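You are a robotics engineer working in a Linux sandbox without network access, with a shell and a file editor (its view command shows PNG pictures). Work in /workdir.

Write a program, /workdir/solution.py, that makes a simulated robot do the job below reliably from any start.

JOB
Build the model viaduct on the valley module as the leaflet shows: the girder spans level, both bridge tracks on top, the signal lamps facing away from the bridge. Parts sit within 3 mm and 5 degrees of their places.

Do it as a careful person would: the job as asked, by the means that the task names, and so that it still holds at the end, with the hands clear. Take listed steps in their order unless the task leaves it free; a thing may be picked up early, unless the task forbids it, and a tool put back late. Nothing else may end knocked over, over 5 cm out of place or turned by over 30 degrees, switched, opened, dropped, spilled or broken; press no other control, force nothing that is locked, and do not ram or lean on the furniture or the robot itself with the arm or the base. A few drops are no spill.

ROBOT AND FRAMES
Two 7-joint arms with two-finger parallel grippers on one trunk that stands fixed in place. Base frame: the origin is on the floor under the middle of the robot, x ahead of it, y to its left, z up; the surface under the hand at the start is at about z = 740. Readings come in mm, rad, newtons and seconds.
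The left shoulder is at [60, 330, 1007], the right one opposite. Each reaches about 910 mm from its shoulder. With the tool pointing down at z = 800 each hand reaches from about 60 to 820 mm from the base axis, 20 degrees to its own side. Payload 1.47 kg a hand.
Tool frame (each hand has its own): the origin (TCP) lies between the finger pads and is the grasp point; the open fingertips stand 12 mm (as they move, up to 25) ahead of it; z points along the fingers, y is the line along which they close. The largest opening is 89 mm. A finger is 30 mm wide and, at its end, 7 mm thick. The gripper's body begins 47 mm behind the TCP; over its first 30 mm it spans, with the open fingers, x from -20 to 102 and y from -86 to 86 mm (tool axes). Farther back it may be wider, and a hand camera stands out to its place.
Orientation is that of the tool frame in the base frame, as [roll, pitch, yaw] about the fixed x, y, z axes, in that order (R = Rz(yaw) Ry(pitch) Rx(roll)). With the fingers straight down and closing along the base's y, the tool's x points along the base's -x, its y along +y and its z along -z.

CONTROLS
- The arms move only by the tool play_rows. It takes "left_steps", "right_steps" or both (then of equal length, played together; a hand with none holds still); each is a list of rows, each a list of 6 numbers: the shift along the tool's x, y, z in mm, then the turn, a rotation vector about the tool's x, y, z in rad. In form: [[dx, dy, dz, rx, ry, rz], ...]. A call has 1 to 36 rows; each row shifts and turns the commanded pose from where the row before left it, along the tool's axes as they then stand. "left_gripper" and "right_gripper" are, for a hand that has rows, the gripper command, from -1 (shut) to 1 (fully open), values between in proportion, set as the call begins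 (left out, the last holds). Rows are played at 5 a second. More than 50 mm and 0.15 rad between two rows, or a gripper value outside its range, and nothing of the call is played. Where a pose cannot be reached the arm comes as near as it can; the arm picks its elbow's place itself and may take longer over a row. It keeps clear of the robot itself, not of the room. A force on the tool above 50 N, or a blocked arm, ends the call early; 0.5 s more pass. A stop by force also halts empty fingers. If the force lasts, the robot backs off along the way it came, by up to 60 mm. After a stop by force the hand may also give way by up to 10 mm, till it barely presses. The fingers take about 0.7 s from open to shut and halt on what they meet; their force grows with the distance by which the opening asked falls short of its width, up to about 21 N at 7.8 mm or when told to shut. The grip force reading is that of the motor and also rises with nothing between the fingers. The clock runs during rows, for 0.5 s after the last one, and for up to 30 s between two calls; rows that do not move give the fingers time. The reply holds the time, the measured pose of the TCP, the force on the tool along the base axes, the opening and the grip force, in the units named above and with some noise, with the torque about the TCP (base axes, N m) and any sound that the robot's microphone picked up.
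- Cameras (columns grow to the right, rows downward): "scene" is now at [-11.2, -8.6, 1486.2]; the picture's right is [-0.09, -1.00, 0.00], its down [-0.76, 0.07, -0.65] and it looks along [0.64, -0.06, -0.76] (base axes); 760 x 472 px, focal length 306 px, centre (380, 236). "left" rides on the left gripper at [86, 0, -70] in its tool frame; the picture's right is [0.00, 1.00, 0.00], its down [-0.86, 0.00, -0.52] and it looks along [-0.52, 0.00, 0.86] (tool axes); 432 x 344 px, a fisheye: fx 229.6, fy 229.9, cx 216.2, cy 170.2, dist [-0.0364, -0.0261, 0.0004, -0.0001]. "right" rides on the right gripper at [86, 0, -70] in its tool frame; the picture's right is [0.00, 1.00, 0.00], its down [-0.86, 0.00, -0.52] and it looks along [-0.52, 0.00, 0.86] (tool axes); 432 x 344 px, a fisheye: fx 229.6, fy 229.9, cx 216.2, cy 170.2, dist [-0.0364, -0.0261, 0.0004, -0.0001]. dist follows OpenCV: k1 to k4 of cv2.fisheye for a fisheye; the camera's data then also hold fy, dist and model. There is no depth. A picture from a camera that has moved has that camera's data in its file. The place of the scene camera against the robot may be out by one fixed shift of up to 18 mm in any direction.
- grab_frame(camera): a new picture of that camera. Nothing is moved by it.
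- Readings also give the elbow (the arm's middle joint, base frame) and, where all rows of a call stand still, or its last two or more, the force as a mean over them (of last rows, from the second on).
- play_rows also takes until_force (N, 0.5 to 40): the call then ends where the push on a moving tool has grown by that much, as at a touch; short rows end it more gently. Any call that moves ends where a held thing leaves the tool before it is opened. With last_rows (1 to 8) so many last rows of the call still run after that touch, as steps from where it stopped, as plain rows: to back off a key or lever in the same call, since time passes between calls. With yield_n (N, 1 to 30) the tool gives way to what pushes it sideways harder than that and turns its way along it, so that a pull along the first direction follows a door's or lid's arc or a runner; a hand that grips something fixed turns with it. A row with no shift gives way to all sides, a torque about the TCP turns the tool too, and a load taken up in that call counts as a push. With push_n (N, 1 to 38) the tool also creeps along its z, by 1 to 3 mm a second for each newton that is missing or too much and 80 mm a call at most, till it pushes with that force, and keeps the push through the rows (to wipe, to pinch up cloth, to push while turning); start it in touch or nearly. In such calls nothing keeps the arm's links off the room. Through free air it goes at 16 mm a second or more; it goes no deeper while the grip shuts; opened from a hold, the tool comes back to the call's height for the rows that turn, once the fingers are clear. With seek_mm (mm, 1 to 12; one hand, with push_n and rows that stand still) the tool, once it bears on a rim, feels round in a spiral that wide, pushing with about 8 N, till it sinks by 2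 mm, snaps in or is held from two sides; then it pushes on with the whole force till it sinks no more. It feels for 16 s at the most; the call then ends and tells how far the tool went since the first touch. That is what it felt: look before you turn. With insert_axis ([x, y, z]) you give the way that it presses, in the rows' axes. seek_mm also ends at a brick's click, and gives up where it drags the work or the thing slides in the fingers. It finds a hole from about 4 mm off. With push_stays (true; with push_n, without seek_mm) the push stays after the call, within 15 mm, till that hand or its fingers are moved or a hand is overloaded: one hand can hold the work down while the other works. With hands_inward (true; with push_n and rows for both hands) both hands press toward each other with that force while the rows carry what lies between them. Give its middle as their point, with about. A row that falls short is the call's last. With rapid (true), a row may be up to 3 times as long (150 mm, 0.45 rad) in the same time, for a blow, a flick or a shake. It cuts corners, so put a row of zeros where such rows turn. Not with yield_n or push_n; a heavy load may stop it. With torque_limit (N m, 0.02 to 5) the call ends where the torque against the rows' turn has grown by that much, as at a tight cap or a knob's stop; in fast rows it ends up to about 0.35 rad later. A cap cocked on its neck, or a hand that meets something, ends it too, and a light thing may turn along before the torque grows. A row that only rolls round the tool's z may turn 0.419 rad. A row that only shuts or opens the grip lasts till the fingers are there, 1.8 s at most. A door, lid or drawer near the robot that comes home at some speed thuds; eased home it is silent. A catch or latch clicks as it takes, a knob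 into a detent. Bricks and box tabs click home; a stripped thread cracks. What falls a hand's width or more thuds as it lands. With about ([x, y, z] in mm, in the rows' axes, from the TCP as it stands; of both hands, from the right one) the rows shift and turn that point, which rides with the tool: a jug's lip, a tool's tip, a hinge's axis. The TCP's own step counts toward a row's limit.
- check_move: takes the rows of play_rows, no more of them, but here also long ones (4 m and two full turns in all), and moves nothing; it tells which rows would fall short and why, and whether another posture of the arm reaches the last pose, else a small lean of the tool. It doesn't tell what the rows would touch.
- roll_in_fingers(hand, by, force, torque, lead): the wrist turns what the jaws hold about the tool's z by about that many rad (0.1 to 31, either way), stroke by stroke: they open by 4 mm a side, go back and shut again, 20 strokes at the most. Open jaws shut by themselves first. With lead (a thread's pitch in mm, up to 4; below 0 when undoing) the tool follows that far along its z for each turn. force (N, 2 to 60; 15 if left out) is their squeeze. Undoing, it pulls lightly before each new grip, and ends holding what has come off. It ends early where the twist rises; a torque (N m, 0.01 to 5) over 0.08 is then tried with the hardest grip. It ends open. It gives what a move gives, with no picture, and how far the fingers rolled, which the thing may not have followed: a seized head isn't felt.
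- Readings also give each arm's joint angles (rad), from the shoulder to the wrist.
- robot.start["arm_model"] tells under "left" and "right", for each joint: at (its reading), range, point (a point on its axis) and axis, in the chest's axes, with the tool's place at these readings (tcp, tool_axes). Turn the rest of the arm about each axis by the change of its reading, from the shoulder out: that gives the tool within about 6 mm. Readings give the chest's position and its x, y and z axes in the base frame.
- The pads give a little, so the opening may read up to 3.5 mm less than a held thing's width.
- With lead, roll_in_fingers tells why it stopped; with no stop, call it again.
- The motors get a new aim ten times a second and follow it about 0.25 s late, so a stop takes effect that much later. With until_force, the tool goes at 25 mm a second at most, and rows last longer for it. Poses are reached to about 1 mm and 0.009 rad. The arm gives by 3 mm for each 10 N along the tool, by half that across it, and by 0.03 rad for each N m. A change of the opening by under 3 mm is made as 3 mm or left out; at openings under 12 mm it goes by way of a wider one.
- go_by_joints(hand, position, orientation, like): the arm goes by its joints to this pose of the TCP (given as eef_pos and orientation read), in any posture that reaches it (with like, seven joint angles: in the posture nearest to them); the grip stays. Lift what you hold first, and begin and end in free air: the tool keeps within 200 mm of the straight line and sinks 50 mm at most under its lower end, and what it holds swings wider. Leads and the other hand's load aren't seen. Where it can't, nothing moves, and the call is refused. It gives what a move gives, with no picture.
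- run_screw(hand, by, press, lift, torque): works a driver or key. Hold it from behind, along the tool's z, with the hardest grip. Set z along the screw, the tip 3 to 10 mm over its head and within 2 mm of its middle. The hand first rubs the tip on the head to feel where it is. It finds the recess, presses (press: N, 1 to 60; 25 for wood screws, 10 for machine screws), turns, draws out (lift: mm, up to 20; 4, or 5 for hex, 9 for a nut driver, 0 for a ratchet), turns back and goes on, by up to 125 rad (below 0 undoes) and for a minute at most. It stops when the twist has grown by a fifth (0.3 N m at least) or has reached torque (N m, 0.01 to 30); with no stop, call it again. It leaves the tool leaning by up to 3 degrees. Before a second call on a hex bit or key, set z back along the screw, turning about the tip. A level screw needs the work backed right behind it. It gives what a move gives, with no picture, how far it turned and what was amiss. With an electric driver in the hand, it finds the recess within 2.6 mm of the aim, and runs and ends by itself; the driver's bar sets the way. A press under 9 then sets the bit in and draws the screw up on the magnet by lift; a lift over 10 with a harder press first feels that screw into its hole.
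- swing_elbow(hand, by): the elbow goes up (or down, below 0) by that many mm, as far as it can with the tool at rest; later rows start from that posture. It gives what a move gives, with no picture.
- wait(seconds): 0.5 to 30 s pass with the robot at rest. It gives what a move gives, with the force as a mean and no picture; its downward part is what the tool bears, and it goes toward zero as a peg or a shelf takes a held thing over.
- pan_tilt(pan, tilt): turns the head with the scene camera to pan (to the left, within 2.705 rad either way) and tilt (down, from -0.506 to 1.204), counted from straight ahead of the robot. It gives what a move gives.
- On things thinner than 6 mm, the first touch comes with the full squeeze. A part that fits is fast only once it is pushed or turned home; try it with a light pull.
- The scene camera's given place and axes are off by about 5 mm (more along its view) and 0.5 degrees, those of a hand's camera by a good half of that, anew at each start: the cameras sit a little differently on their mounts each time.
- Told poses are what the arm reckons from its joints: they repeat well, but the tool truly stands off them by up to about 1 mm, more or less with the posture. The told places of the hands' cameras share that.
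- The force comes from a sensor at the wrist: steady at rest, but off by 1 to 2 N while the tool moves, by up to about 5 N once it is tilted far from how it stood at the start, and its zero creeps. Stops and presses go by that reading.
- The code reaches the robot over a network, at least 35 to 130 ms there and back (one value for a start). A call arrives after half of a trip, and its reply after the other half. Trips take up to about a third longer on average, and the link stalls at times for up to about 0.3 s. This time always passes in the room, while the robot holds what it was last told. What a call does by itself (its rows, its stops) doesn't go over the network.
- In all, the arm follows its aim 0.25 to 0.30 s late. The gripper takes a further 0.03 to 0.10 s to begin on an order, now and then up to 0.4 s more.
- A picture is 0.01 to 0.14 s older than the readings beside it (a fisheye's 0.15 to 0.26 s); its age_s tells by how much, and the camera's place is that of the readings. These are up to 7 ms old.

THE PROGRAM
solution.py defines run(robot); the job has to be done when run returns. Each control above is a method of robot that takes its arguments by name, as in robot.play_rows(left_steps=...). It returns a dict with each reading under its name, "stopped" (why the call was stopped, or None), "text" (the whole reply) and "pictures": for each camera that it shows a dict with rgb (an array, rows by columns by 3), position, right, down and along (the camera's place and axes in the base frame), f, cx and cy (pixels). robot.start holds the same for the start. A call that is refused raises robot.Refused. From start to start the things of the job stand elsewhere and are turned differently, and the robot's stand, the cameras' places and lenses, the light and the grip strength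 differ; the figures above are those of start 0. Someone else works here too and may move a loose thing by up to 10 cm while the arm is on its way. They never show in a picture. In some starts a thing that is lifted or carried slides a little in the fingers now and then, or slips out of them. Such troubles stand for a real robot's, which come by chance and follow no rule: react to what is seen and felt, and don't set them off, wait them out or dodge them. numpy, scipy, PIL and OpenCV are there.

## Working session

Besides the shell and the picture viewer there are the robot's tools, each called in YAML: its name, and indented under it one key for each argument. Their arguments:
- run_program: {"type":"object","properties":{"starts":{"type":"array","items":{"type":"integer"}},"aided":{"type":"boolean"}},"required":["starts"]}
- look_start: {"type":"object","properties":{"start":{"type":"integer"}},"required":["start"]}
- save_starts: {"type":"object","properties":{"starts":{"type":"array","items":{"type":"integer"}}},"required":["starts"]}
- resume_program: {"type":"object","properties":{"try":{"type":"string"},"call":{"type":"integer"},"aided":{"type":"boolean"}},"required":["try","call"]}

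Start 0 reads:
clock: 0.0
left_eef_pos: [454.5, 85.4, 1032.8]
left_orientation: [-3.142, 0.0, 3.139]
left_wrist_force: [0.0, 0.0, 0.0]
left_moment: [0.0, 0.0, 0.0]
left_width: 88.8
left_gripper_force: 0.0
left_joint angles: [0.503, -0.051, 0.051, 1.908, 0.002, 1.285, -2.592]
left_elbow: [91.9, 309.9, 1302.0]
right_eef_pos: [384.8, -256.6, 1063.4]
right_orientation: [3.14, 0.001, 3.14]
right_wrist_force: [0.0, 0.0, 0.0]
right_moment: [0.0, 0.0, 0.0]
right_width: 88.8
right_gripper_force: 0.1
right_joint angles: [1.281, -0.752, -0.728, 2.201, -0.471, 1.552, -2.429]
right_elbow: [44.3, -504.0, 1247.9]
chest position: [0.0, 0.1, 1007.2]
chest axes: [[1.0, -0.0004, 0.0], [0.0004, 1.0, 0.0], [0.0, 0.0, 1.0]]
head pan, tilt: [-0.094, 0.867]
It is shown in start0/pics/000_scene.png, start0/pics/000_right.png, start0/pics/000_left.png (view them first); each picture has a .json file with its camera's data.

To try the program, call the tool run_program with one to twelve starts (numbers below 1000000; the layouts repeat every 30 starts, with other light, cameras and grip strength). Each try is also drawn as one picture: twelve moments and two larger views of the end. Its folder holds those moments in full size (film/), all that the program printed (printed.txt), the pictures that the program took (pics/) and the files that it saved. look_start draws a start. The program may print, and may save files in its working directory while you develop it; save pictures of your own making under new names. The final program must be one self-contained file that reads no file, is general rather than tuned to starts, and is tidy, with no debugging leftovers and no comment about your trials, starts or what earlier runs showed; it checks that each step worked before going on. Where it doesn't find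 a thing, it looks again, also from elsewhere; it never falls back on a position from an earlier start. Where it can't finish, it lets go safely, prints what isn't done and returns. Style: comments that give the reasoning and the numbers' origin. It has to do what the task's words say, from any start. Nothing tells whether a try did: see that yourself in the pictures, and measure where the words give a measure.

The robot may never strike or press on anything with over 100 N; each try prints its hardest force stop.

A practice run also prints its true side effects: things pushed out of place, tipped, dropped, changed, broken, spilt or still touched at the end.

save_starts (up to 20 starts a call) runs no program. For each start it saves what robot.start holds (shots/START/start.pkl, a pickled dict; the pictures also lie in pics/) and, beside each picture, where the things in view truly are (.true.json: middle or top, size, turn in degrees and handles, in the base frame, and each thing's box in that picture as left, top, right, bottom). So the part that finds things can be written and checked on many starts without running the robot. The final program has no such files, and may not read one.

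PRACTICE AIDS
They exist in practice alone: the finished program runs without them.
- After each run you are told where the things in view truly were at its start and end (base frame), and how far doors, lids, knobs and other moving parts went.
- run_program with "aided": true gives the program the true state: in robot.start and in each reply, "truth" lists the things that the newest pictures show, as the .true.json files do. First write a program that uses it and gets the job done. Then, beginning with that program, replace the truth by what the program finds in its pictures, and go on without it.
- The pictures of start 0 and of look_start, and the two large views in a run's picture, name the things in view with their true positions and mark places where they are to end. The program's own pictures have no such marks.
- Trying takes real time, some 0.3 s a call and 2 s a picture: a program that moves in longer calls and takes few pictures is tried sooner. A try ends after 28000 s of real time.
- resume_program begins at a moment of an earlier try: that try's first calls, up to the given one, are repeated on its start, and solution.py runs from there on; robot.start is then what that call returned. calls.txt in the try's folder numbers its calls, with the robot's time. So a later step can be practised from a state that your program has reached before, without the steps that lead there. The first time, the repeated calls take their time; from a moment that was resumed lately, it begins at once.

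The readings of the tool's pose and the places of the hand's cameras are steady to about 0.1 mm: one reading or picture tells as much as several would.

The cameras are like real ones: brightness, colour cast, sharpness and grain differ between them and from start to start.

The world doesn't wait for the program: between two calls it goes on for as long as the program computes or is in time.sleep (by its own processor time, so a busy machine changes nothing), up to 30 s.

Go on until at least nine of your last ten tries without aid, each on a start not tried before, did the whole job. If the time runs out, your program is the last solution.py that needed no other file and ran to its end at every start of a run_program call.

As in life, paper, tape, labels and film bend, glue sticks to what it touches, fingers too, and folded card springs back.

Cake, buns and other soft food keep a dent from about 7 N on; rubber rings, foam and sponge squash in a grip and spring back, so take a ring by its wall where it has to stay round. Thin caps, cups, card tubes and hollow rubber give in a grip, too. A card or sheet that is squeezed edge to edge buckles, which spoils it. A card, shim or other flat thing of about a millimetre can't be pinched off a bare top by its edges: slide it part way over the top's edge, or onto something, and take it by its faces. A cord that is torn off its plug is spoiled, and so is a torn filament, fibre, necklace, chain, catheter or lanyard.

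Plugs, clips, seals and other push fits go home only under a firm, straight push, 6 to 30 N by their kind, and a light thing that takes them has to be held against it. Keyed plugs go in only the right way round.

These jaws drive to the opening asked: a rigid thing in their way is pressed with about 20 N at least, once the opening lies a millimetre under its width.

```bash
cd /workdir; ls -laR . | head -50; cat start0/pics/*.json; nproc; free -g; python3 -c "import cv2, scipy, numpy; print(cv2.__version__, scipy.__version__, numpy.__version__)"
```

```text
.:
total 16
drwxr-xr-x  4 agent agent 4096 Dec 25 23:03 .
drwxr-xr-x 22 root  root  4096 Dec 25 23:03 ..
drwxr-xr-x  2 agent agent 4096 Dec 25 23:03 pics
drwxr-xr-x  3 agent agent 4096 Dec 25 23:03 start0

./pics:
total 8
drwxr-xr-x 2 agent agent 4096 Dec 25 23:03 .
drwxr-xr-x 4 agent agent 4096 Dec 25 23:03 ..

./start0:
total 12
drwxr-xr-x 3 agent agent 4096 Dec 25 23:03 .
drwxr-xr-x 4 agent agent 4096 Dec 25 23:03 ..
drwxr-xr-x 2 agent agent 4096 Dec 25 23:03 pics

./start0/pics:
total 1024
drwxr-xr-x 2 agent agent   4096 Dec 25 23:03 .
drwxr-xr-x 3 agent agent   4096 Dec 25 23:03 ..
-rw-r--r-- 1 agent agent    270 Jan  1  1970 000_left.json
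-rw-r--r-- 1 agent agent 251494 Jan  1  1970 000_left.png
-rw-r--r-- 1 agent agent    273 Jan  1  1970 000_right.json
-rw-r--r-- 1 agent agent 260304 Jan  1  1970 000_right.png
-rw-r--r-- 1 agent agent    194 Jan  1  1970 000_scene.json
-rw-r--r-- 1 agent agent 510672 Jan  1  1970 000_scene.png
{"position": [368.4, 86.2, 1102.2], "right": [0.0039, 1.0, 0.0007], "down": [0.8562, -0.0036, 0.5166], "along": [0.5166, -0.0014, -0.8562], "f": 229.6, "cx": 216.2, "cy": 170.2, "fy": 229.9, "dist": [-0.0364, -0.0261, 0.0004, -0.0001], "model": "fisheye", "age_s": 0.16}{"position": [298.7, -256.0, 1134.2], "right": [0.0021, 1.0, 0.0007], "down": [0.8564, -0.0022, 0.5163], "along": [0.5163, -0.0004, -0.8564], "f": 229.6, "cx": 216.2, "cy": 170.2, "fy": 229.9, "dist": [-0.0364, -0.0261, 0.0004, -0.0001], "model": "fisheye", "age_s": 0.177}{"position": [-11.2, -8.6, 1486.2], "right": [-0.0948, -0.9955, 0.0], "down": [-0.759, 0.0723, -0.647], "along": [0.6441, -0.0614, -0.7625], "f": 306.0, "cx": 380.0, "cy": 236.0, "age_s": 0.077}2
               total        used        free      shared  buff/cache   available
Mem:               3           0           3           0           0           3
Swap:              0           0           0
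4.12.0 1.16.1 2.3.5
```

View /workdir/start0/pics/000_scene.png

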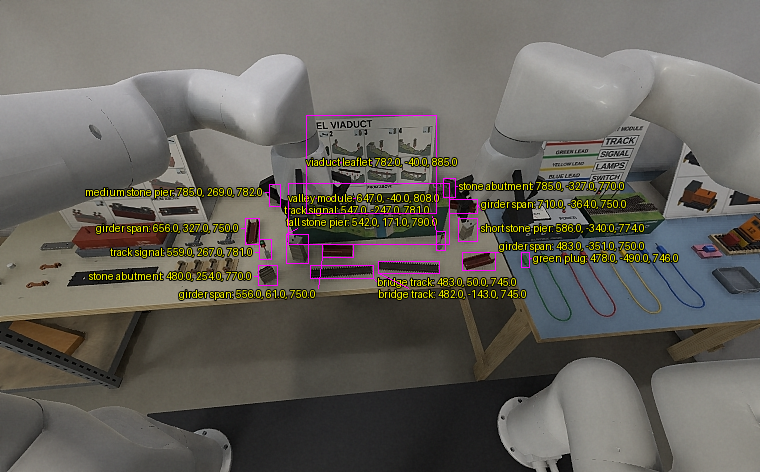

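View /workdir/start0/pics/000_right.png

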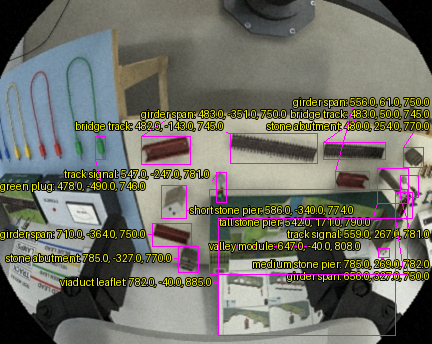

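View /workdir/start0/pics/000_left.png

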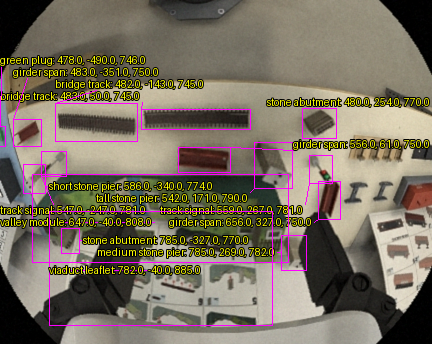

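save_starts:
  starts: [0,1,2,3,4,5,6,7,8,9,10,11,12,13,14,15,16,17,18,19]

```text
shots/0: start.pkl, pics/000_scene.true.json, pics/000_right.true.json, pics/000_left.true.json
shots/1: start.pkl, pics/000_scene.true.json, pics/000_right.true.json, pics/000_left.true.json
shots/2: start.pkl, pics/000_scene.true.json, pics/000_right.true.json, pics/000_left.true.json
shots/3: start.pkl, pics/000_scene.true.json, pics/000_right.true.json, pics/000_left.true.json
shots/4: start.pkl, pics/000_scene.true.json, pics/000_right.true.json, pics/000_left.true.json
shots/5: start.pkl, pics/000_scene.true.json, pics/000_right.true.json, pics/000_left.true.json
shots/6: start.pkl, pics/000_scene.true.json, pics/000_right.true.json, pics/000_left.true.json
shots/7: start.pkl, pics/000_scene.true.json, pics/000_right.true.json, pics/000_left.true.json
shots/8: start.pkl, pics/000_scene.true.json, pics/000_right.true.json, pics/000_left.true.json
shots/9: start.pkl, pics/000_scene.true.json, pics/000_right.true.json, pics/000_left.true.json
shots/10: start.pkl, pics/000_scene.true.json, pics/000_right.true.json, pics/000_left.true.json
shots/11: start.pkl, pics/000_scene.true.json, pics/000_right.true.json, pics/000_left.true.json
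shots/12: start.pkl, pics/000_scene.true.json, pics/000_right.true.json, pics/000_left.true.json
shots/13: start.pkl, pics/000_scene.true.json, pics/000_right.true.json, pics/000_left.true.json
shots/14: start.pkl, pics/000_scene.true.json, pics/000_right.true.json, pics/000_left.true.json
shots/15: start.pkl, pics/000_scene.true.json, pics/000_right.true.json, pics/000_left.true.json
shots/16: start.pkl, pics/000_scene.true.json, pics/000_right.true.json, pics/000_left.true.json
shots/17: start.pkl, pics/000_scene.true.json, pics/000_right.true.json, pics/000_left.true.json
shots/18: start.pkl, pics/000_scene.true.json, pics/000_right.true.json, pics/000_left.true.json
shots/19: start.pkl, pics/000_scene.true.json, pics/000_right.true.json, pics/000_left.true.json
```

look_start:
  start: 1

```text
clock: 0.0
left_eef_pos: [384.7, 73.3, 1066.3]
left_orientation: [3.142, 0.0, -3.141]
left_wrist_force: [0.0, 0.0, 0.0]
left_moment: [0.0, 0.0, 0.0]
left_width: 88.8
left_gripper_force: 0.1
left_joint angles: [0.815, -0.223, -0.129, 1.99, -0.03, 1.374, -2.447]
left_elbow: [55.1, 344.9, 1303.9]
right_eef_pos: [384.8, -257.5, 1121.1]
right_orientation: [3.142, 0.0, 3.14]
right_wrist_force: [0.0, 0.0, 0.0]
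right_moment: [0.0, 0.0, 0.0]
right_width: 88.8
right_gripper_force: 0.1
right_joint angles: [1.328, -0.717, -0.698, 2.018, -0.44, 1.7, -2.436]
right_elbow: [53.8, -496.0, 1254.0]
chest position: [0.1, 0.0, 1006.9]
chest axes: [[1.0, -0.0004, 0.0], [0.0004, 1.0, 0.0], [0.0, 0.0, 1.0]]
head pan, tilt: [-0.072, 0.901]
pictures: runs/002_start1/pics/000_scene.png, runs/002_start1/pics/000_right.png, runs/002_start1/pics/000_left.png
```

```bash
cd /workdir; cat shots/0/pics/000_scene.true.json; echo; python3 -c "
import pickle
s=pickle.load(open('shots/0/start.pkl','rb'))
for k,v in s.items():
    if k=='pictures':
        for c,p in v.items(): print(c,{a:(b if a!='rgb' else b.shape) for a,b in p.items()})
    else: print(k,v)
"; ls shots/0/pics runs runs/*
```

```text
{"time_s": 0.0, "things": [{"name": "short stone pier", "centre": [586.0, -340.0, 774.0], "size": [24.0, 38.0, 68.0], "yaw": 27.0, "tilt": 0, "foot_top_z": [740.0, 808.0], "box": [458, 218, 477, 241]}, {"name": "tall stone pier", "centre": [542.0, 171.0, 790.0], "size": [24.0, 38.0, 100.0], "yaw": 159.0, "tilt": 0, "foot_top_z": [740.0, 840.0], "box": [286, 234, 308, 263]}, {"name": "medium stone pier", "centre": [785.0, 269.0, 782.0], "size": [24.0, 38.0, 84.0], "yaw": -19.0, "tilt": 0, "foot_top_z": [740.0, 824.0], "box": [269, 184, 280, 206]}, {"name": "stone abutment", "centre": [480.0, 254.0, 770.0], "size": [24.0, 38.0, 60.0], "yaw": -146.0, "tilt": 0, "foot_top_z": [740.0, 800.0], "box": [258, 265, 277, 285]}, {"name": "bridge track", "centre": [483.0, 50.0, 745.0], "size": [176.0, 31.0, 10.0], "yaw": -90.0, "tilt": 0, "foot_top_z": [740.0, 749.0], "box": [310, 265, 373, 278]}, {"name": "track signal", "centre": [559.0, 267.0, 781.0], "size": [16.0, 14.0, 82.0], "yaw": -159.0, "tilt": 0, "foot_top_z":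 [740.0, 822.0], "box": [259, 239, 271, 259]}, {"name": "stone abutment", "centre": [785.0, -327.0, 770.0], "size": [24.0, 38.0, 60.0], "yaw": -30.0, "tilt": 0, "foot_top_z": [740.0, 800.0], "box": [443, 178, 455, 197]}, {"name": "bridge track", "centre": [482.0, -143.0, 745.0], "size": [176.0, 31.0, 10.0], "yaw": -99.0, "tilt": 0, "foot_top_z": [740.0, 749.0], "box": [378, 261, 439, 273]}, {"name": "track signal", "centre": [547.0, -247.0, 781.0], "size": [16.0, 14.0, 82.0], "yaw": -145.0, "tilt": 0, "foot_top_z": [740.0, 822.0], "box": [436, 231, 445, 250]}, {"name": "girder span", "centre": [656.0, 327.0, 750.0], "size": [87.0, 28.0, 20.0], "yaw": -176.0, "tilt": 0, "foot_top_z": [740.0, 760.0], "box": [245, 218, 259, 244]}, {"name": "girder span", "centre": [556.0, 61.0, 750.0], "size": [87.0, 28.0, 20.0], "yaw": -97.0, "tilt": 0, "foot_top_z": [740.0, 760.0], "box": [322, 244, 353, 257]}, {"name": "girder span", "centre": [483.0, -351.0, 750.0], "size": [87.0, 28.0, 20.0], "yaw": -78.0, "tilt": 0, "foot_top_z": [740.0, 760.0], "box": [462, 252, 495, 270]}, {"name": "girder span", "centre": [710.0, -364.0, 750.0], "size": [87.0, 28.0, 20.0], "yaw": 70.0, "tilt": 0, "foot_top_z": [740.0, 760.0], "box": [449, 199, 477, 213]}, {"name": "valley module", "centre": [647.0, -40.0, 808.0], "size": [456.0, 100.0, 136.0], "yaw": -90.0, "tilt": 0, "foot_top_z": [740.0, 876.0], "box": [288, 183, 449, 244]}, {"name": "viaduct leaflet", "centre": [782.0, -40.0, 885.0], "size": [420.0, 136.0, 290.0], "yaw": -90.0, "tilt": 0, "foot_top_z": [740.0, 1030.0], "box": [306, 115, 436, 213]}, {"name": "green plug", "centre": [478.0, -490.0, 746.0], "size": [13.0, 13.0, 51.0], "yaw": -90.0, "tilt": 90, "foot_top_z": [740.0, 753.0], "box": [521, 252, 529, 267]}]}
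stopped None
text clock: 0.0
left_eef_pos: [454.5, 85.4, 1032.8]
left_orientation: [-3.142, 0.0, 3.139]
left_wrist_force: [0.0, 0.0, 0.0]
left_moment: [0.0, 0.0, 0.0]
left_width: 88.8
left_gripper_force: 0.0
left_joint angles: [0.503, -0.051, 0.051, 1.908, 0.002, 1.285, -2.592]
left_elbow: [91.9, 309.9, 1302.0]
right_eef_pos: [384.8, -256.6, 1063.4]
right_orientation: [3.14, 0.001, 3.14]
right_wrist_force: [0.0, 0.0, 0.0]
right_moment: [0.0, 0.0, 0.0]
right_width: 88.8
right_gripper_force: 0.1
right_joint angles: [1.281, -0.752, -0.728, 2.201, -0.471, 1.552, -2.429]
right_elbow: [44.3, -504.0, 1247.9]
chest position: [0.0, 0.1, 1007.2]
chest axes: [[1.0, -0.0004, 0.0], [0.0004, 1.0, 0.0], [0.0, 0.0, 1.0]]
head pan, tilt: [-0.094, 0.867]
clock 0.0
left_eef_pos [454.5, 85.4, 1032.8]
left_orientation [-3.142, 0.0, 3.139]
left_wrist_force [0.0, 0.0, 0.0]
left_moment [0.0, 0.0, 0.0]
left_width 88.8
left_gripper_force 0.0
left_joint angles [0.503, -0.051, 0.051, 1.908, 0.002, 1.285, -2.592]
left_elbow [91.9, 309.9, 1302.0]
right_eef_pos [384.8, -256.6, 1063.4]
right_orientation [3.14, 0.001, 3.14]
right_wrist_force [0.0, 0.0, 0.0]
right_moment [0.0, 0.0, 0.0]
right_width 88.8
right_gripper_force 0.1
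right_joint angles [1.281, -0.752, -0.728, 2.201, -0.471, 1.552, -2.429]
right_elbow [44.3, -504.0, 1247.9]
chest position [0.0, 0.1, 1007.2]
chest axes [[1.0, -0.0004, 0.0], [0.0004, 1.0, 0.0], [0.0, 0.0, 1.0]]
head pan, tilt [-0.094, 0.867]
scene {'position': array([ -11.2,   -8.6, 1486.2]), 'right': array([-0.0948, -0.9955,  0.    ]), 'down': array([-0.759 ,  0.0723, -0.647 ]), 'along': array([ 0.6441, -0.0614, -0.7625]), 'f': 306.0, 'cx': 380.0, 'cy': 236.0, 'age_s': 0.077, 'rgb': (472, 760, 3)}
right {'position': array([ 298.7, -256. , 1134.2]), 'right': array([2.1e-03, 1.0e+00, 7.0e-04]), 'down': array([ 0.8564, -0.0022,  0.5163]), 'along': array([ 5.163e-01, -4.000e-04, -8.564e-01]), 'f': 229.6, 'cx': 216.2, 'cy': 170.2, 'fy': 229.9, 'dist': array([-0.0364, -0.0261,  0.0004, -0.0001]), 'model': 'fisheye', 'age_s': 0.177, 'rgb': (344, 432, 3)}
left {'position': array([ 368.4,   86.2, 1102.2]), 'right': array([3.9e-03, 1.0e+00, 7.0e-04]), 'down': array([ 0.8562, -0.0036,  0.5166]), 'along': array([ 0.5166, -0.0014, -0.8562]), 'f': 229.6, 'cx': 216.2, 'cy': 170.2, 'fy': 229.9, 'dist': array([-0.0364, -0.0261,  0.0004, -0.0001]), 'model': 'fisheye', 'age_s': 0.16, 'rgb': (344, 432, 3)}
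arm_model {'left': {'at': [0.50353, -0.05044, 0.05027, 1.90799, 0.00227, 1.28456, -2.59112], 'range': [[-3.05433, 3.05433], [-2.02458, 2.05949], [-3.05433, 3.05433], [-0.05236, 3.15905], [-3.05433, 3.05433], [-1.65806, 3.10669], [-3.05433, 3.05433]], 'point': [[60.0, 330.0, 0.0], [60.0, 330.0, 0.0], [47.0, 337.1, 292.6], [91.6, 309.6, 295.3], [389.7, 125.4, 272.7], [389.7, 125.4, 272.7], [454.4, 85.5, 175.7]], 'axis': [[0.0, 0.0, -1.0], [0.4825, 0.8759, 0.0], [0.0442, -0.0244, -0.9987], [0.5258, 0.8506, 0.0025], [-0.8162, 0.5037, 0.2829], [0.5252, 0.851, 0.0003], [0.0004, -0.0006, 1.0]], 'slides': [False, False, False, False, False, False, False], 'tcp': [454.3, 85.6, 25.9], 'tool_axes': [[-1.0, 0.0024, 0.0004], [0.0024, 1.0, 0.0006], [-0.0004, 0.0006, -1.0]]}, 'right': {'at': [1.2802, -0.75136, -0.7285, 2.20086, -0.47072, 1.5516, -2.42863], 'range': [[-3.05433, 3.05433], [-2.02458, 2.05949], [-3.05433, 3.05433], [-0.05236, 3.15905], [-3.05433, 3.05433], [-1.65806, 3.10669], [-3.05433, 3.05433]], 'point': [[60.0, -330.0, 0.0], [60.0, -330.0, 0.0], [2.7, -521.6, 214.1], [44.4, -504.2, 240.9], [327.6, -306.2, 303.4], [327.6, -306.2, 303.4], [385.1, -256.5, 206.4]], 'axis': [[0.0, 0.0, 1.0], [-0.9581, 0.2865, 0.0], [-0.1956, -0.654, 0.7308], [-0.5756, 0.6799, 0.4544], [0.7568, 0.6534, -0.019], [-0.6535, 0.7569, 0.0011], [-0.0006, 0.0009, -1.0]], 'slides': [False, False, False, False, False, False, False], 'tcp': [385.0, -256.3, 56.6], 'tool_axes': [[-1.0, 0.0008, 0.0006], [0.0008, 1.0, 0.0009], [-0.0006, 0.0009, -1.0]]}}
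runs:
002_start1

runs/002_start1:
pics

shots/0/pics:
000_left.json
000_left.png
000_left.true.json
000_right.json
000_right.png
000_right.true.json
000_scene.json
000_scene.png
000_scene.true.json
```

View /workdir/runs/002_start1/pics/000_scene.png

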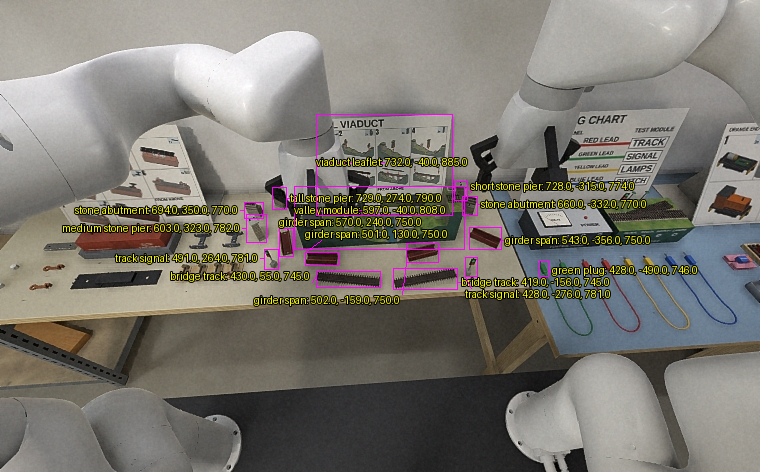

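save_starts:
  starts: [20,21,22,23,24,25,26,27,28,29]

```text
shots/20: start.pkl, pics/000_scene.true.json, pics/000_right.true.json, pics/000_left.true.json
shots/21: start.pkl, pics/000_scene.true.json, pics/000_right.true.json, pics/000_left.true.json
shots/22: start.pkl, pics/000_scene.true.json, pics/000_right.true.json, pics/000_left.true.json
shots/23: start.pkl, pics/000_scene.true.json, pics/000_right.true.json, pics/000_left.true.json
shots/24: start.pkl, pics/000_scene.true.json, pics/000_right.true.json, pics/000_left.true.json
shots/25: start.pkl, pics/000_scene.true.json, pics/000_right.true.json, pics/000_left.true.json
shots/26: start.pkl, pics/000_scene.true.json, pics/000_right.true.json, pics/000_left.true.json
shots/27: start.pkl, pics/000_scene.true.json, pics/000_right.true.json, pics/000_left.true.json
shots/28: start.pkl, pics/000_scene.true.json, pics/000_right.true.json, pics/000_left.true.json
shots/29: start.pkl, pics/000_scene.true.json, pics/000_right.true.json, pics/000_left.true.json
```

```bash
cd /workdir; cat > stats.py <<'E'
import json,pickle,glob,numpy as np
import matplotlib
E
python3 -c "import matplotlib; print(matplotlib.__version__)"; python3 -c "import numba"; python3 -c "import torch";python3 -c "import sklearn"; python3 -c "import skimage"; which gcc g++ cc
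python3 - <<'E'
import json,pickle,numpy as np
for s in range(30):
    T={}
    for c in ['scene','left','right']:
        for t in json.load(open(f'shots/{s}/pics/000_{c}.true.json'))['things']:
            T[(t['name'],tuple(t['centre']))]=t
    st=pickle.load(open(f'shots/{s}/start.pkl','rb'))
    v=[t for t in T.values() if t['name']=='valley module'][0]
    print(s,len(T),v['centre'],v['yaw'],v['size'],v['foot_top_z'],st['left_eef_pos'],st['right_eef_pos'],st['head pan, tilt'], st['pictures']['scene']['f'], st['pictures']['left']['f'])
    names=set(t['name'] for t in T.values())
    if s<3 or len(names)!=10: print(names)
E
```

```text
0 16 [647.0, -40.0, 808.0] -90.0 [456.0, 100.0, 136.0] [740.0, 876.0] [454.5, 85.4, 1032.8] [384.8, -256.6, 1063.4] [-0.094, 0.867] 306.0 229.6
{'tall stone pier', 'valley module', 'girder span', 'bridge track', 'viaduct leaflet', 'green plug', 'stone abutment', 'short stone pier', 'track signal', 'medium stone pier'}
1 16 [597.0, -40.0, 808.0] -90.0 [456.0, 100.0, 136.0] [740.0, 876.0] [384.7, 73.3, 1066.3] [384.8, -257.5, 1121.1] [-0.072, 0.901] 308.3 229.6
{'tall stone pier', 'valley module', 'girder span', 'bridge track', 'viaduct leaflet', 'green plug', 'stone abutment', 'short stone pier', 'track signal', 'medium stone pier'}
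2 16 [547.0, -140.0, 808.0] -90.0 [456.0, 100.0, 136.0] [740.0, 876.0] [390.3, 27.9, 1097.3] [404.2, -348.7, 1060.8] [-0.265, 0.993] 298.0 229.6
{'tall stone pier', 'valley module', 'girder span', 'bridge track', 'viaduct leaflet', 'green plug', 'stone abutment', 'short stone pier', 'track signal', 'medium stone pier'}
3 16 [647.0, -40.0, 808.0] -90.0 [456.0, 100.0, 136.0] [740.0, 876.0] [384.3, 78.5, 1054.7] [381.8, -262.0, 1090.5] [0.026, 0.89] 289.8 229.6
4 16 [597.0, -40.0, 808.0] -90.0 [456.0, 100.0, 136.0] [740.0, 876.0] [454.8, 84.5, 1028.4] [347.7, -180.9, 1100.2] [-0.026, 0.915] 321.5 229.6
5 16 [647.0, -140.0, 808.0] -90.0 [456.0, 100.0, 136.0] [740.0, 876.0] [461.5, 38.7, 1013.9] [394.2, -298.2, 1050.1] [-0.192, 0.88] 299.7 229.6
{'tall stone pier', 'valley module', 'girder span', 'bridge track', 'wheelset', 'stone abutment', 'short stone pier', 'track signal', 'medium stone pier'}
6 16 [647.0, -90.0, 808.0] -90.0 [456.0, 100.0, 136.0] [740.0, 876.0] [491.9, 93.5, 1052.5] [387.1, -253.0, 1054.0] [-0.182, 0.902] 334.2 229.6
7 16 [647.0, -40.0, 808.0] -90.0 [456.0, 100.0, 136.0] [740.0, 876.0] [451.9, 100.3, 1052.6] [349.6, -176.5, 1112.6] [-0.04, 0.885] 355.0 229.6
8 16 [647.0, -40.0, 808.0] -90.0 [456.0, 100.0, 136.0] [740.0, 876.0] [373.0, 121.6, 1094.3] [412.9, -208.7, 1043.2] [0.08, 0.873] 286.7 229.6
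9 16 [647.0, -40.0, 808.0] -90.0 [456.0, 100.0, 136.0] [740.0, 876.0] [442.8, 134.3, 1027.2] [396.3, -238.8, 1060.6] [-0.283, 0.925] 342.2 229.6
{'tall stone pier', 'valley module', 'girder span', 'bridge track', 'wheelset', 'stone abutment', 'short stone pier', 'track signal', 'medium stone pier'}
10 16 [647.0, -90.0, 808.0] -90.0 [456.0, 100.0, 136.0] [740.0, 876.0] [383.7, 77.7, 1080.6] [380.0, -264.5, 1086.8] [-0.072, 0.864] 316.1 229.6
11 16 [597.0, -40.0, 808.0] -90.0 [456.0, 100.0, 136.0] [740.0, 876.0] [377.5, 103.6, 1073.3] [401.8, -229.2, 1091.2] [0.033, 0.904] 376.6 229.6
12 15 [647.0, -40.0, 808.0] -90.0 [456.0, 100.0, 136.0] [740.0, 876.0] [382.9, 84.6, 1109.9] [400.3, -233.0, 1088.5] [-0.04, 0.881] 380.6 229.6
{'tall stone pier', 'valley module', 'girder span', 'bridge track', 'green plug', 'stone abutment', 'short stone pier', 'track signal', 'medium stone pier'}Traceback (most recent call last):
  File "<string>", line 1, in <module>
    import matplotlib; print(matplotlib.__version__)
    ^^^^^^^^^^^^^^^^^
ModuleNotFoundError: No module named 'matplotlib'
Traceback (most recent call last):
  File "<string>", line 1, in <module>
    import numba
ModuleNotFoundError: No module named 'numba'
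Traceback (most recent call last):
  File "<string>", line 1, in <module>
    import torch
ModuleNotFoundError: No module named 'torch'
Traceback (most recent call last):
  File "<string>", line 1, in <module>
    import sklearn
ModuleNotFoundError: No module named 'sklearn'
Traceback (most recent call last):
  File "<string>", line 1, in <module>
    import skimage
ModuleNotFoundError: No module named 'skimage'
which: no gcc in (/usr/local/sbin:/usr/local/bin:/usr/sbin:/usr/bin:/sbin:/bin)
which: no g++ in (/usr/local/sbin:/usr/local/bin:/usr/sbin:/usr/bin:/sbin:/bin)
which: no cc in (/usr/local/sbin:/usr/local/bin:/usr/sbin:/usr/bin:/sbin:/bin)
Traceback (most recent call last):
  File "<stdin>", line 8, in <module>
IndexError: list index out of range
```

```bash
cd /workdir; mkdir -p v; python3 - <<'E'
import pickle,cv2,numpy as np
s=pickle.load(open('shots/0/start.pkl','rb'))
a=s['pictures']['scene']['rgb'][90:310,220:540]
cv2.imwrite('v/a.png',cv2.resize(a[...,::-1],None,fx=4,fy=4,interpolation=cv2.INTER_CUBIC))
a=s['pictures']['left']['rgb'][::-1,::-1]
cv2.imwrite('v/b.png',cv2.resize(a[...,::-1],None,fx=3,fy=3,interpolation=cv2.INTER_CUBIC))
E
```

```text
(no output)
```

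View /workdir/v/a.png

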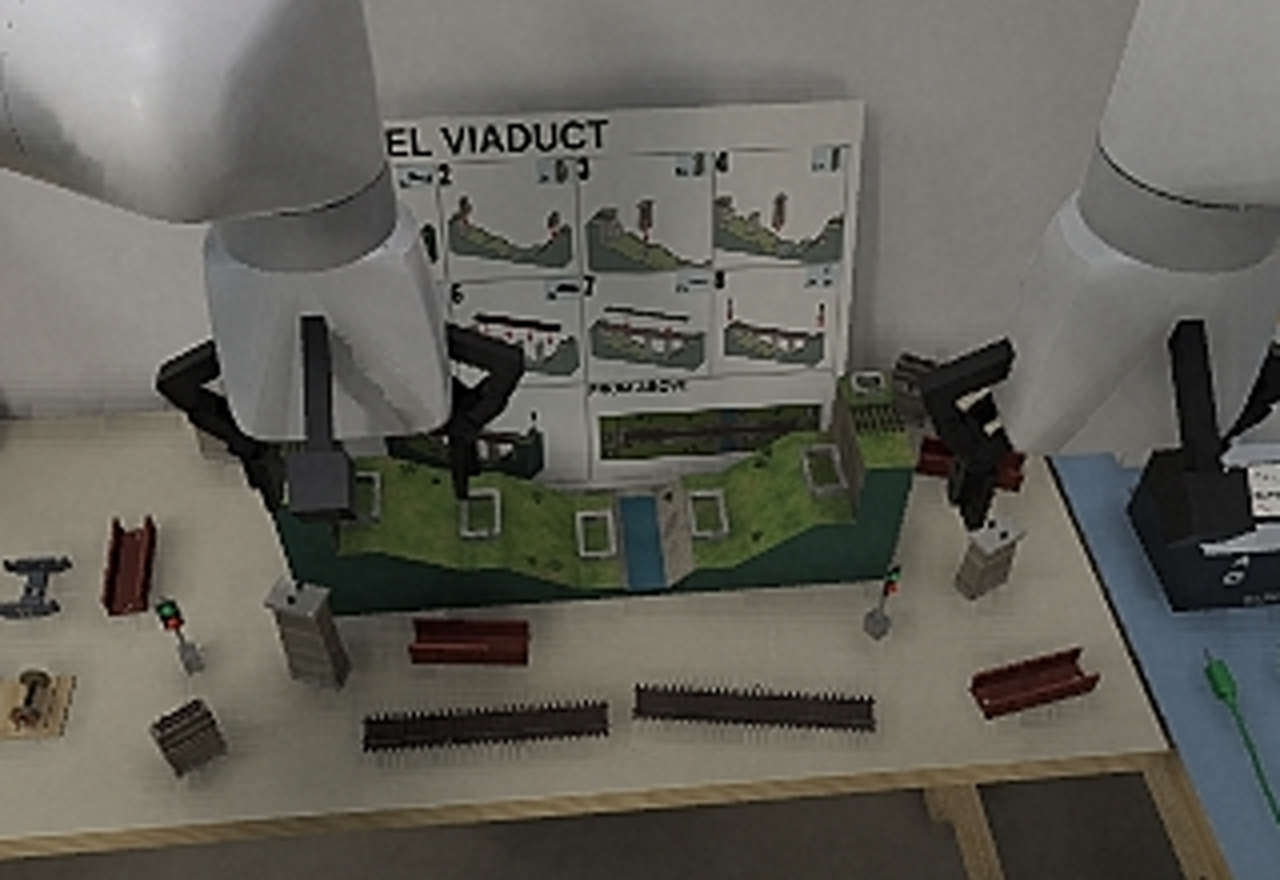

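View /workdir/v/b.png

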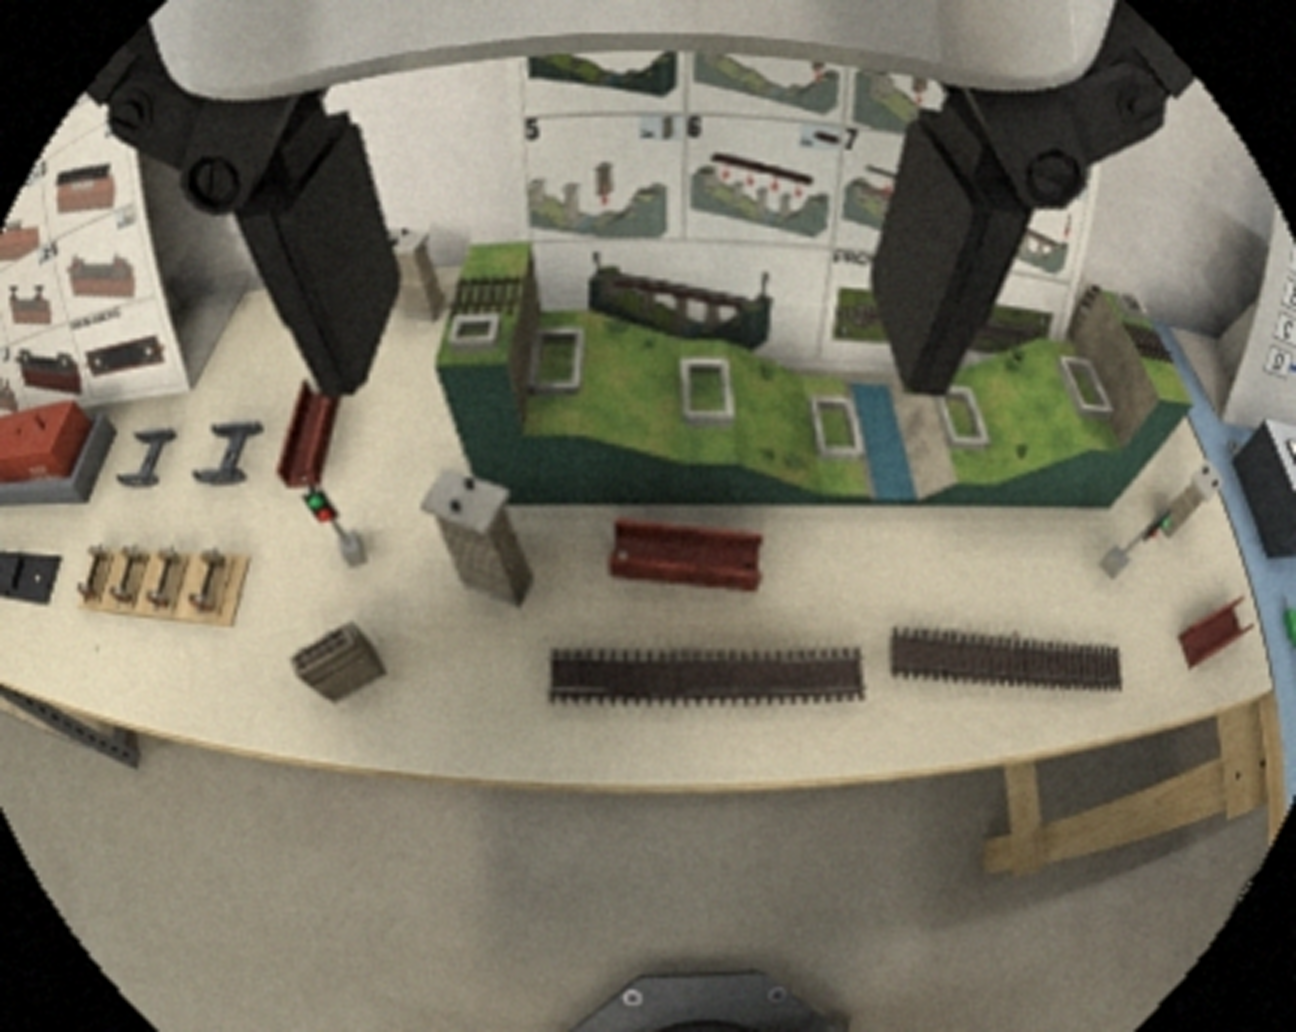

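```bash
cd /workdir; cat > tr.py <<'E'
import json,pickle,numpy as np
def truth(s):
    T={}
    for c in ['scene','left','right']:
        for t in json.load(open(f'/workdir/shots/{s}/pics/000_{c}.true.json'))['things']:
            T[(t['name'],tuple(t['centre']))]=t
    return list(T.values())
E
python3 - <<'E'
from tr import *
for s in range(30):
    T=truth(s)
    st=pickle.load(open(f'shots/{s}/start.pkl','rb'))
    v=[t for t in T if t['name']=='valley module']
    l=[t for t in T if 'leaflet' in t['name']]
    print(s,len(T),[(v['centre'],v['yaw']) for v in v],[(v['centre'],v['yaw']) for v in l],st['left_eef_pos'],st['right_eef_pos'],st['head pan, tilt'], st['pictures']['scene']['f'])
for s in [0,1,2,3,4,5,13]:
    T=truth(s)
    print(s)
    for t in sorted(T,key=lambda t:t['name']): print('   ',t['name'],t['centre'],t['size'],t['yaw'],t['tilt'])
E
```

```text
0 16 [([647.0, -40.0, 808.0], -90.0)] [([782.0, -40.0, 885.0], -90.0)] [454.5, 85.4, 1032.8] [384.8, -256.6, 1063.4] [-0.094, 0.867] 306.0
1 16 [([597.0, -40.0, 808.0], -90.0)] [([732.0, -40.0, 885.0], -90.0)] [384.7, 73.3, 1066.3] [384.8, -257.5, 1121.1] [-0.072, 0.901] 308.3
2 16 [([547.0, -140.0, 808.0], -90.0)] [([682.0, -140.0, 885.0], -90.0)] [390.3, 27.9, 1097.3] [404.2, -348.7, 1060.8] [-0.265, 0.993] 298.0
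3 16 [([647.0, -40.0, 808.0], -90.0)] [] [384.3, 78.5, 1054.7] [381.8, -262.0, 1090.5] [0.026, 0.89] 289.8
4 16 [([597.0, -40.0, 808.0], -90.0)] [([732.0, -40.0, 885.0], -90.0)] [454.8, 84.5, 1028.4] [347.7, -180.9, 1100.2] [-0.026, 0.915] 321.5
5 16 [([647.0, -140.0, 808.0], -90.0)] [] [461.5, 38.7, 1013.9] [394.2, -298.2, 1050.1] [-0.192, 0.88] 299.7
6 16 [([647.0, -90.0, 808.0], -90.0)] [([782.0, -90.0, 885.0], -90.0)] [491.9, 93.5, 1052.5] [387.1, -253.0, 1054.0] [-0.182, 0.902] 334.2
7 16 [([647.0, -40.0, 808.0], -90.0)] [([782.0, -40.0, 885.0], -90.0)] [451.9, 100.3, 1052.6] [349.6, -176.5, 1112.6] [-0.04, 0.885] 355.0
8 16 [([647.0, -40.0, 808.0], -90.0)] [] [373.0, 121.6, 1094.3] [412.9, -208.7, 1043.2] [0.08, 0.873] 286.7
9 16 [([647.0, -40.0, 808.0], -90.0)] [] [442.8, 134.3, 1027.2] [396.3, -238.8, 1060.6] [-0.283, 0.925] 342.2
10 16 [([647.0, -90.0, 808.0], -90.0)] [] [383.7, 77.7, 1080.6] [380.0, -264.5, 1086.8] [-0.072, 0.864] 316.1
11 16 [([597.0, -40.0, 808.0], -90.0)] [] [377.5, 103.6, 1073.3] [401.8, -229.2, 1091.2] [0.033, 0.904] 376.6
12 15 [([647.0, -40.0, 808.0], -90.0)] [] [382.9, 84.6, 1109.9] [400.3, -233.0, 1088.5] [-0.04, 0.881] 380.6
13 16 [] [] [384.3, 73.1, 1090.3] [430.5, -315.4, 1014.7] [-0.131, 0.923] 355.7
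14 16 [([647.0, -40.0, 808.0], -90.0)] [([782.0, -40.0, 885.0], -90.0)] [497.7, 81.9, 1050.9] [360.5, -290.6, 1090.1] [0.009, 0.871] 333.1
15 15 [([647.0, -40.0, 808.0], -90.0)] [] [370.4, 125.1, 1103.1] [410.1, -213.8, 1083.4] [-0.003, 0.88] 302.2
16 16 [] [] [386.1, 65.0, 1056.0] [424.5, -324.3, 1039.7] [-0.073, 0.867] 301.5
17 16 [] [] [387.0, 58.5, 1079.3] [434.3, -350.7, 1026.5] [-0.031, 0.906] 370.1
18 16 [([647.0, -140.0, 808.0], -90.0)] [([782.0, -140.0, 885.0], -90.0)] [462.0, 25.6, 1108.3] [387.2, -253.5, 1120.7] [-0.183, 0.888] 308.8
19 16 [([647.0, -40.0, 808.0], -90.0)] [([782.0, -40.0, 885.0], -90.0)] [452.2, 98.5, 1031.3] [410.8, -213.2, 1046.2] [-0.066, 0.873] 284.4
20 14 [([647.0, -40.0, 808.0], -90.0)] [] [385.2, 68.1, 1119.3] [403.5, -226.4, 1103.7] [-0.007, 0.897] 354.2
21 16 [([597.0, -40.0, 808.0], -90.0)] [] [381.4, 89.4, 1068.4] [383.3, -258.8, 1064.6] [0.045, 0.895] 316.6
22 16 [] [] [461.6, 28.9, 1032.9] [427.1, -477.9, 1036.1] [-0.185, 0.876] 384.9
23 16 [([647.0, -40.0, 808.0], -90.0)] [([782.0, -40.0, 885.0], -90.0)] [497.6, 86.8, 1113.1] [408.3, -279.8, 1114.4] [-0.072, 0.876] 376.9
24 16 [([597.0, -40.0, 808.0], -90.0)] [([732.0, -40.0, 885.0], -90.0)] [443.2, 133.6, 1041.6] [365.0, -284.3, 1081.1] [-0.164, 0.929] 318.0
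25 16 [([647.0, -40.0, 808.0], -90.0)] [] [440.4, 141.8, 1039.5] [429.1, -174.4, 1055.4] [-0.133, 0.885] 297.2
26 16 [([647.0, -40.0, 808.0], -90.0)] [] [445.3, 125.4, 1036.9] [373.9, -273.6, 1073.0] [-0.08, 0.874] 368.9
27 16 [([647.0, -40.0, 808.0], -90.0)] [] [378.5, 100.4, 1065.6] [373.7, -272.8, 1102.8] [-0.024, 0.866] 342.4
28 16 [([647.0, -90.0, 808.0], -90.0)] [] [454.4, 87.7, 1022.4] [379.2, -265.7, 1111.8] [-0.155, 0.876] 323.6
29 16 [([597.0, -40.0, 808.0], -90.0)] [] [445.8, 125.3, 1043.3] [495.1, -392.7, 1071.9] [-0.138, 0.923] 357.5
0
    bridge track [483.0, 50.0, 745.0] [176.0, 31.0, 10.0] -90.0 0
    bridge track [482.0, -143.0, 745.0] [176.0, 31.0, 10.0] -99.0 0
    girder span [656.0, 327.0, 750.0] [87.0, 28.0, 20.0] -176.0 0
    girder span [556.0, 61.0, 750.0] [87.0, 28.0, 20.0] -97.0 0
    girder span [483.0, -351.0, 750.0] [87.0, 28.0, 20.0] -78.0 0
    girder span [710.0, -364.0, 750.0] [87.0, 28.0, 20.0] 70.0 0
    green plug [478.0, -490.0, 746.0] [13.0, 13.0, 51.0] -90.0 90
    medium stone pier [785.0, 269.0, 782.0] [24.0, 38.0, 84.0] -19.0 0
    short stone pier [586.0, -340.0, 774.0] [24.0, 38.0, 68.0] 27.0 0
    stone abutment [480.0, 254.0, 770.0] [24.0, 38.0, 60.0] -146.0 0
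    stone abutment [785.0, -327.0, 770.0] [24.0, 38.0, 60.0] -30.0 0
    tall stone pier [542.0, 171.0, 790.0] [24.0, 38.0, 100.0] 159.0 0
    track signal [559.0, 267.0, 781.0] [16.0, 14.0, 82.0] -159.0 0
    track signal [547.0, -247.0, 781.0] [16.0, 14.0, 82.0] -145.0 0
    valley module [647.0, -40.0, 808.0] [456.0, 100.0, 136.0] -90.0 0
    viaduct leaflet [782.0, -40.0, 885.0] [420.0, 136.0, 290.0] -90.0 0
1
    bridge track [430.0, 55.0, 745.0] [176.0, 31.0, 10.0] -100.0 0
    bridge track [419.0, -156.0, 745.0] [176.0, 31.0, 10.0] -82.0 0
    girder span [501.0, 130.0, 750.0] [87.0, 28.0, 20.0] -96.0 0
    girder span [570.0, 240.0, 750.0] [87.0, 28.0, 20.0] 13.0 0
    girder span [502.0, -159.0, 750.0] [87.0, 28.0, 20.0] -78.0 0
    girder span [543.0, -356.0, 750.0] [87.0, 28.0, 20.0] -126.0 0
    green plug [428.0, -490.0, 746.0] [13.0, 13.0, 51.0] -90.0 90
    medium stone pier [603.0, 323.0, 782.0] [24.0, 38.0, 84.0] -58.0 0
    short stone pier [728.0, -315.0, 774.0] [24.0, 38.0, 68.0] -7.0 0
    stone abutment [694.0, 350.0, 770.0] [24.0, 38.0, 60.0] 168.0 0
    stone abutment [660.0, -332.0, 770.0] [24.0, 38.0, 60.0] -24.0 0
    tall stone pier [729.0, 274.0, 790.0] [24.0, 38.0, 100.0] 146.0 0
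    track signal [491.0, 264.0, 781.0] [16.0, 14.0, 82.0] 155.0 0
    track signal [428.0, -276.0, 781.0] [16.0, 14.0, 82.0] 175.0 0
    valley module [597.0, -40.0, 808.0] [456.0, 100.0, 136.0] -90.0 0
    viaduct leaflet [732.0, -40.0, 885.0] [420.0, 136.0, 290.0] -90.0 0
2
    bridge track [374.0, -48.0, 745.0] [176.0, 31.0, 10.0] -92.0 0
    bridge track [395.0, -258.0, 745.0] [176.0, 31.0, 10.0] -90.0 0
    girder span [660.0, 210.0, 750.0] [87.0, 28.0, 20.0] 47.0 0
    girder span [438.0, -32.0, 750.0] [87.0, 28.0, 20.0] 70.0 0
    girder span [449.0, -181.0, 750.0] [87.0, 28.0, 20.0] -78.0 0
    girder span [518.0, -450.0, 750.0] [87.0, 28.0, 20.0] -35.0 0
    green plug [378.0, -590.0, 746.0] [13.0, 13.0, 51.0] -90.0 90
    medium stone pier [522.0, 159.0, 782.0] [24.0, 38.0, 84.0] -149.0 0
    short stone pier [428.0, -466.0, 774.0] [24.0, 38.0, 68.0] -35.0 0
    stone abutment [387.0, 200.0, 770.0] [24.0, 38.0, 60.0] 97.0 0
    stone abutment [373.0, -454.0, 770.0] [24.0, 38.0, 60.0] -90.0 0
    tall stone pier [588.0, 137.0, 790.0] [24.0, 38.0, 100.0] -80.0 0
    track signal [406.0, 117.0, 781.0] [16.0, 14.0, 82.0] -164.0 0
    track signal [453.0, -282.0, 781.0] [16.0, 14.0, 82.0] -172.0 0
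    valley module [547.0, -140.0, 808.0] [456.0, 100.0, 136.0] -90.0 0
    viaduct leaflet [682.0, -140.0, 885.0] [420.0, 136.0, 290.0] -90.0 0
3
    bridge track [495.0, 48.0, 745.0] [176.0, 31.0, 10.0] -90.0 0
    bridge track [482.0, -169.0, 745.0] [176.0, 31.0, 10.0] -89.0 0
    girder span [549.0, 147.0, 750.0] [87.0, 28.0, 20.0] -92.0 0
    girder span [554.0, 23.0, 750.0] [87.0, 28.0, 20.0] -88.0 0
    girder span [539.0, -100.0, 750.0] [87.0, 28.0, 20.0] -87.0 0
    girder span [699.0, -364.0, 750.0] [87.0, 28.0, 20.0] 62.0 0Traceback (most recent call last):
  File "<stdin>", line 11, in <module>
KeyError: 'size'
```

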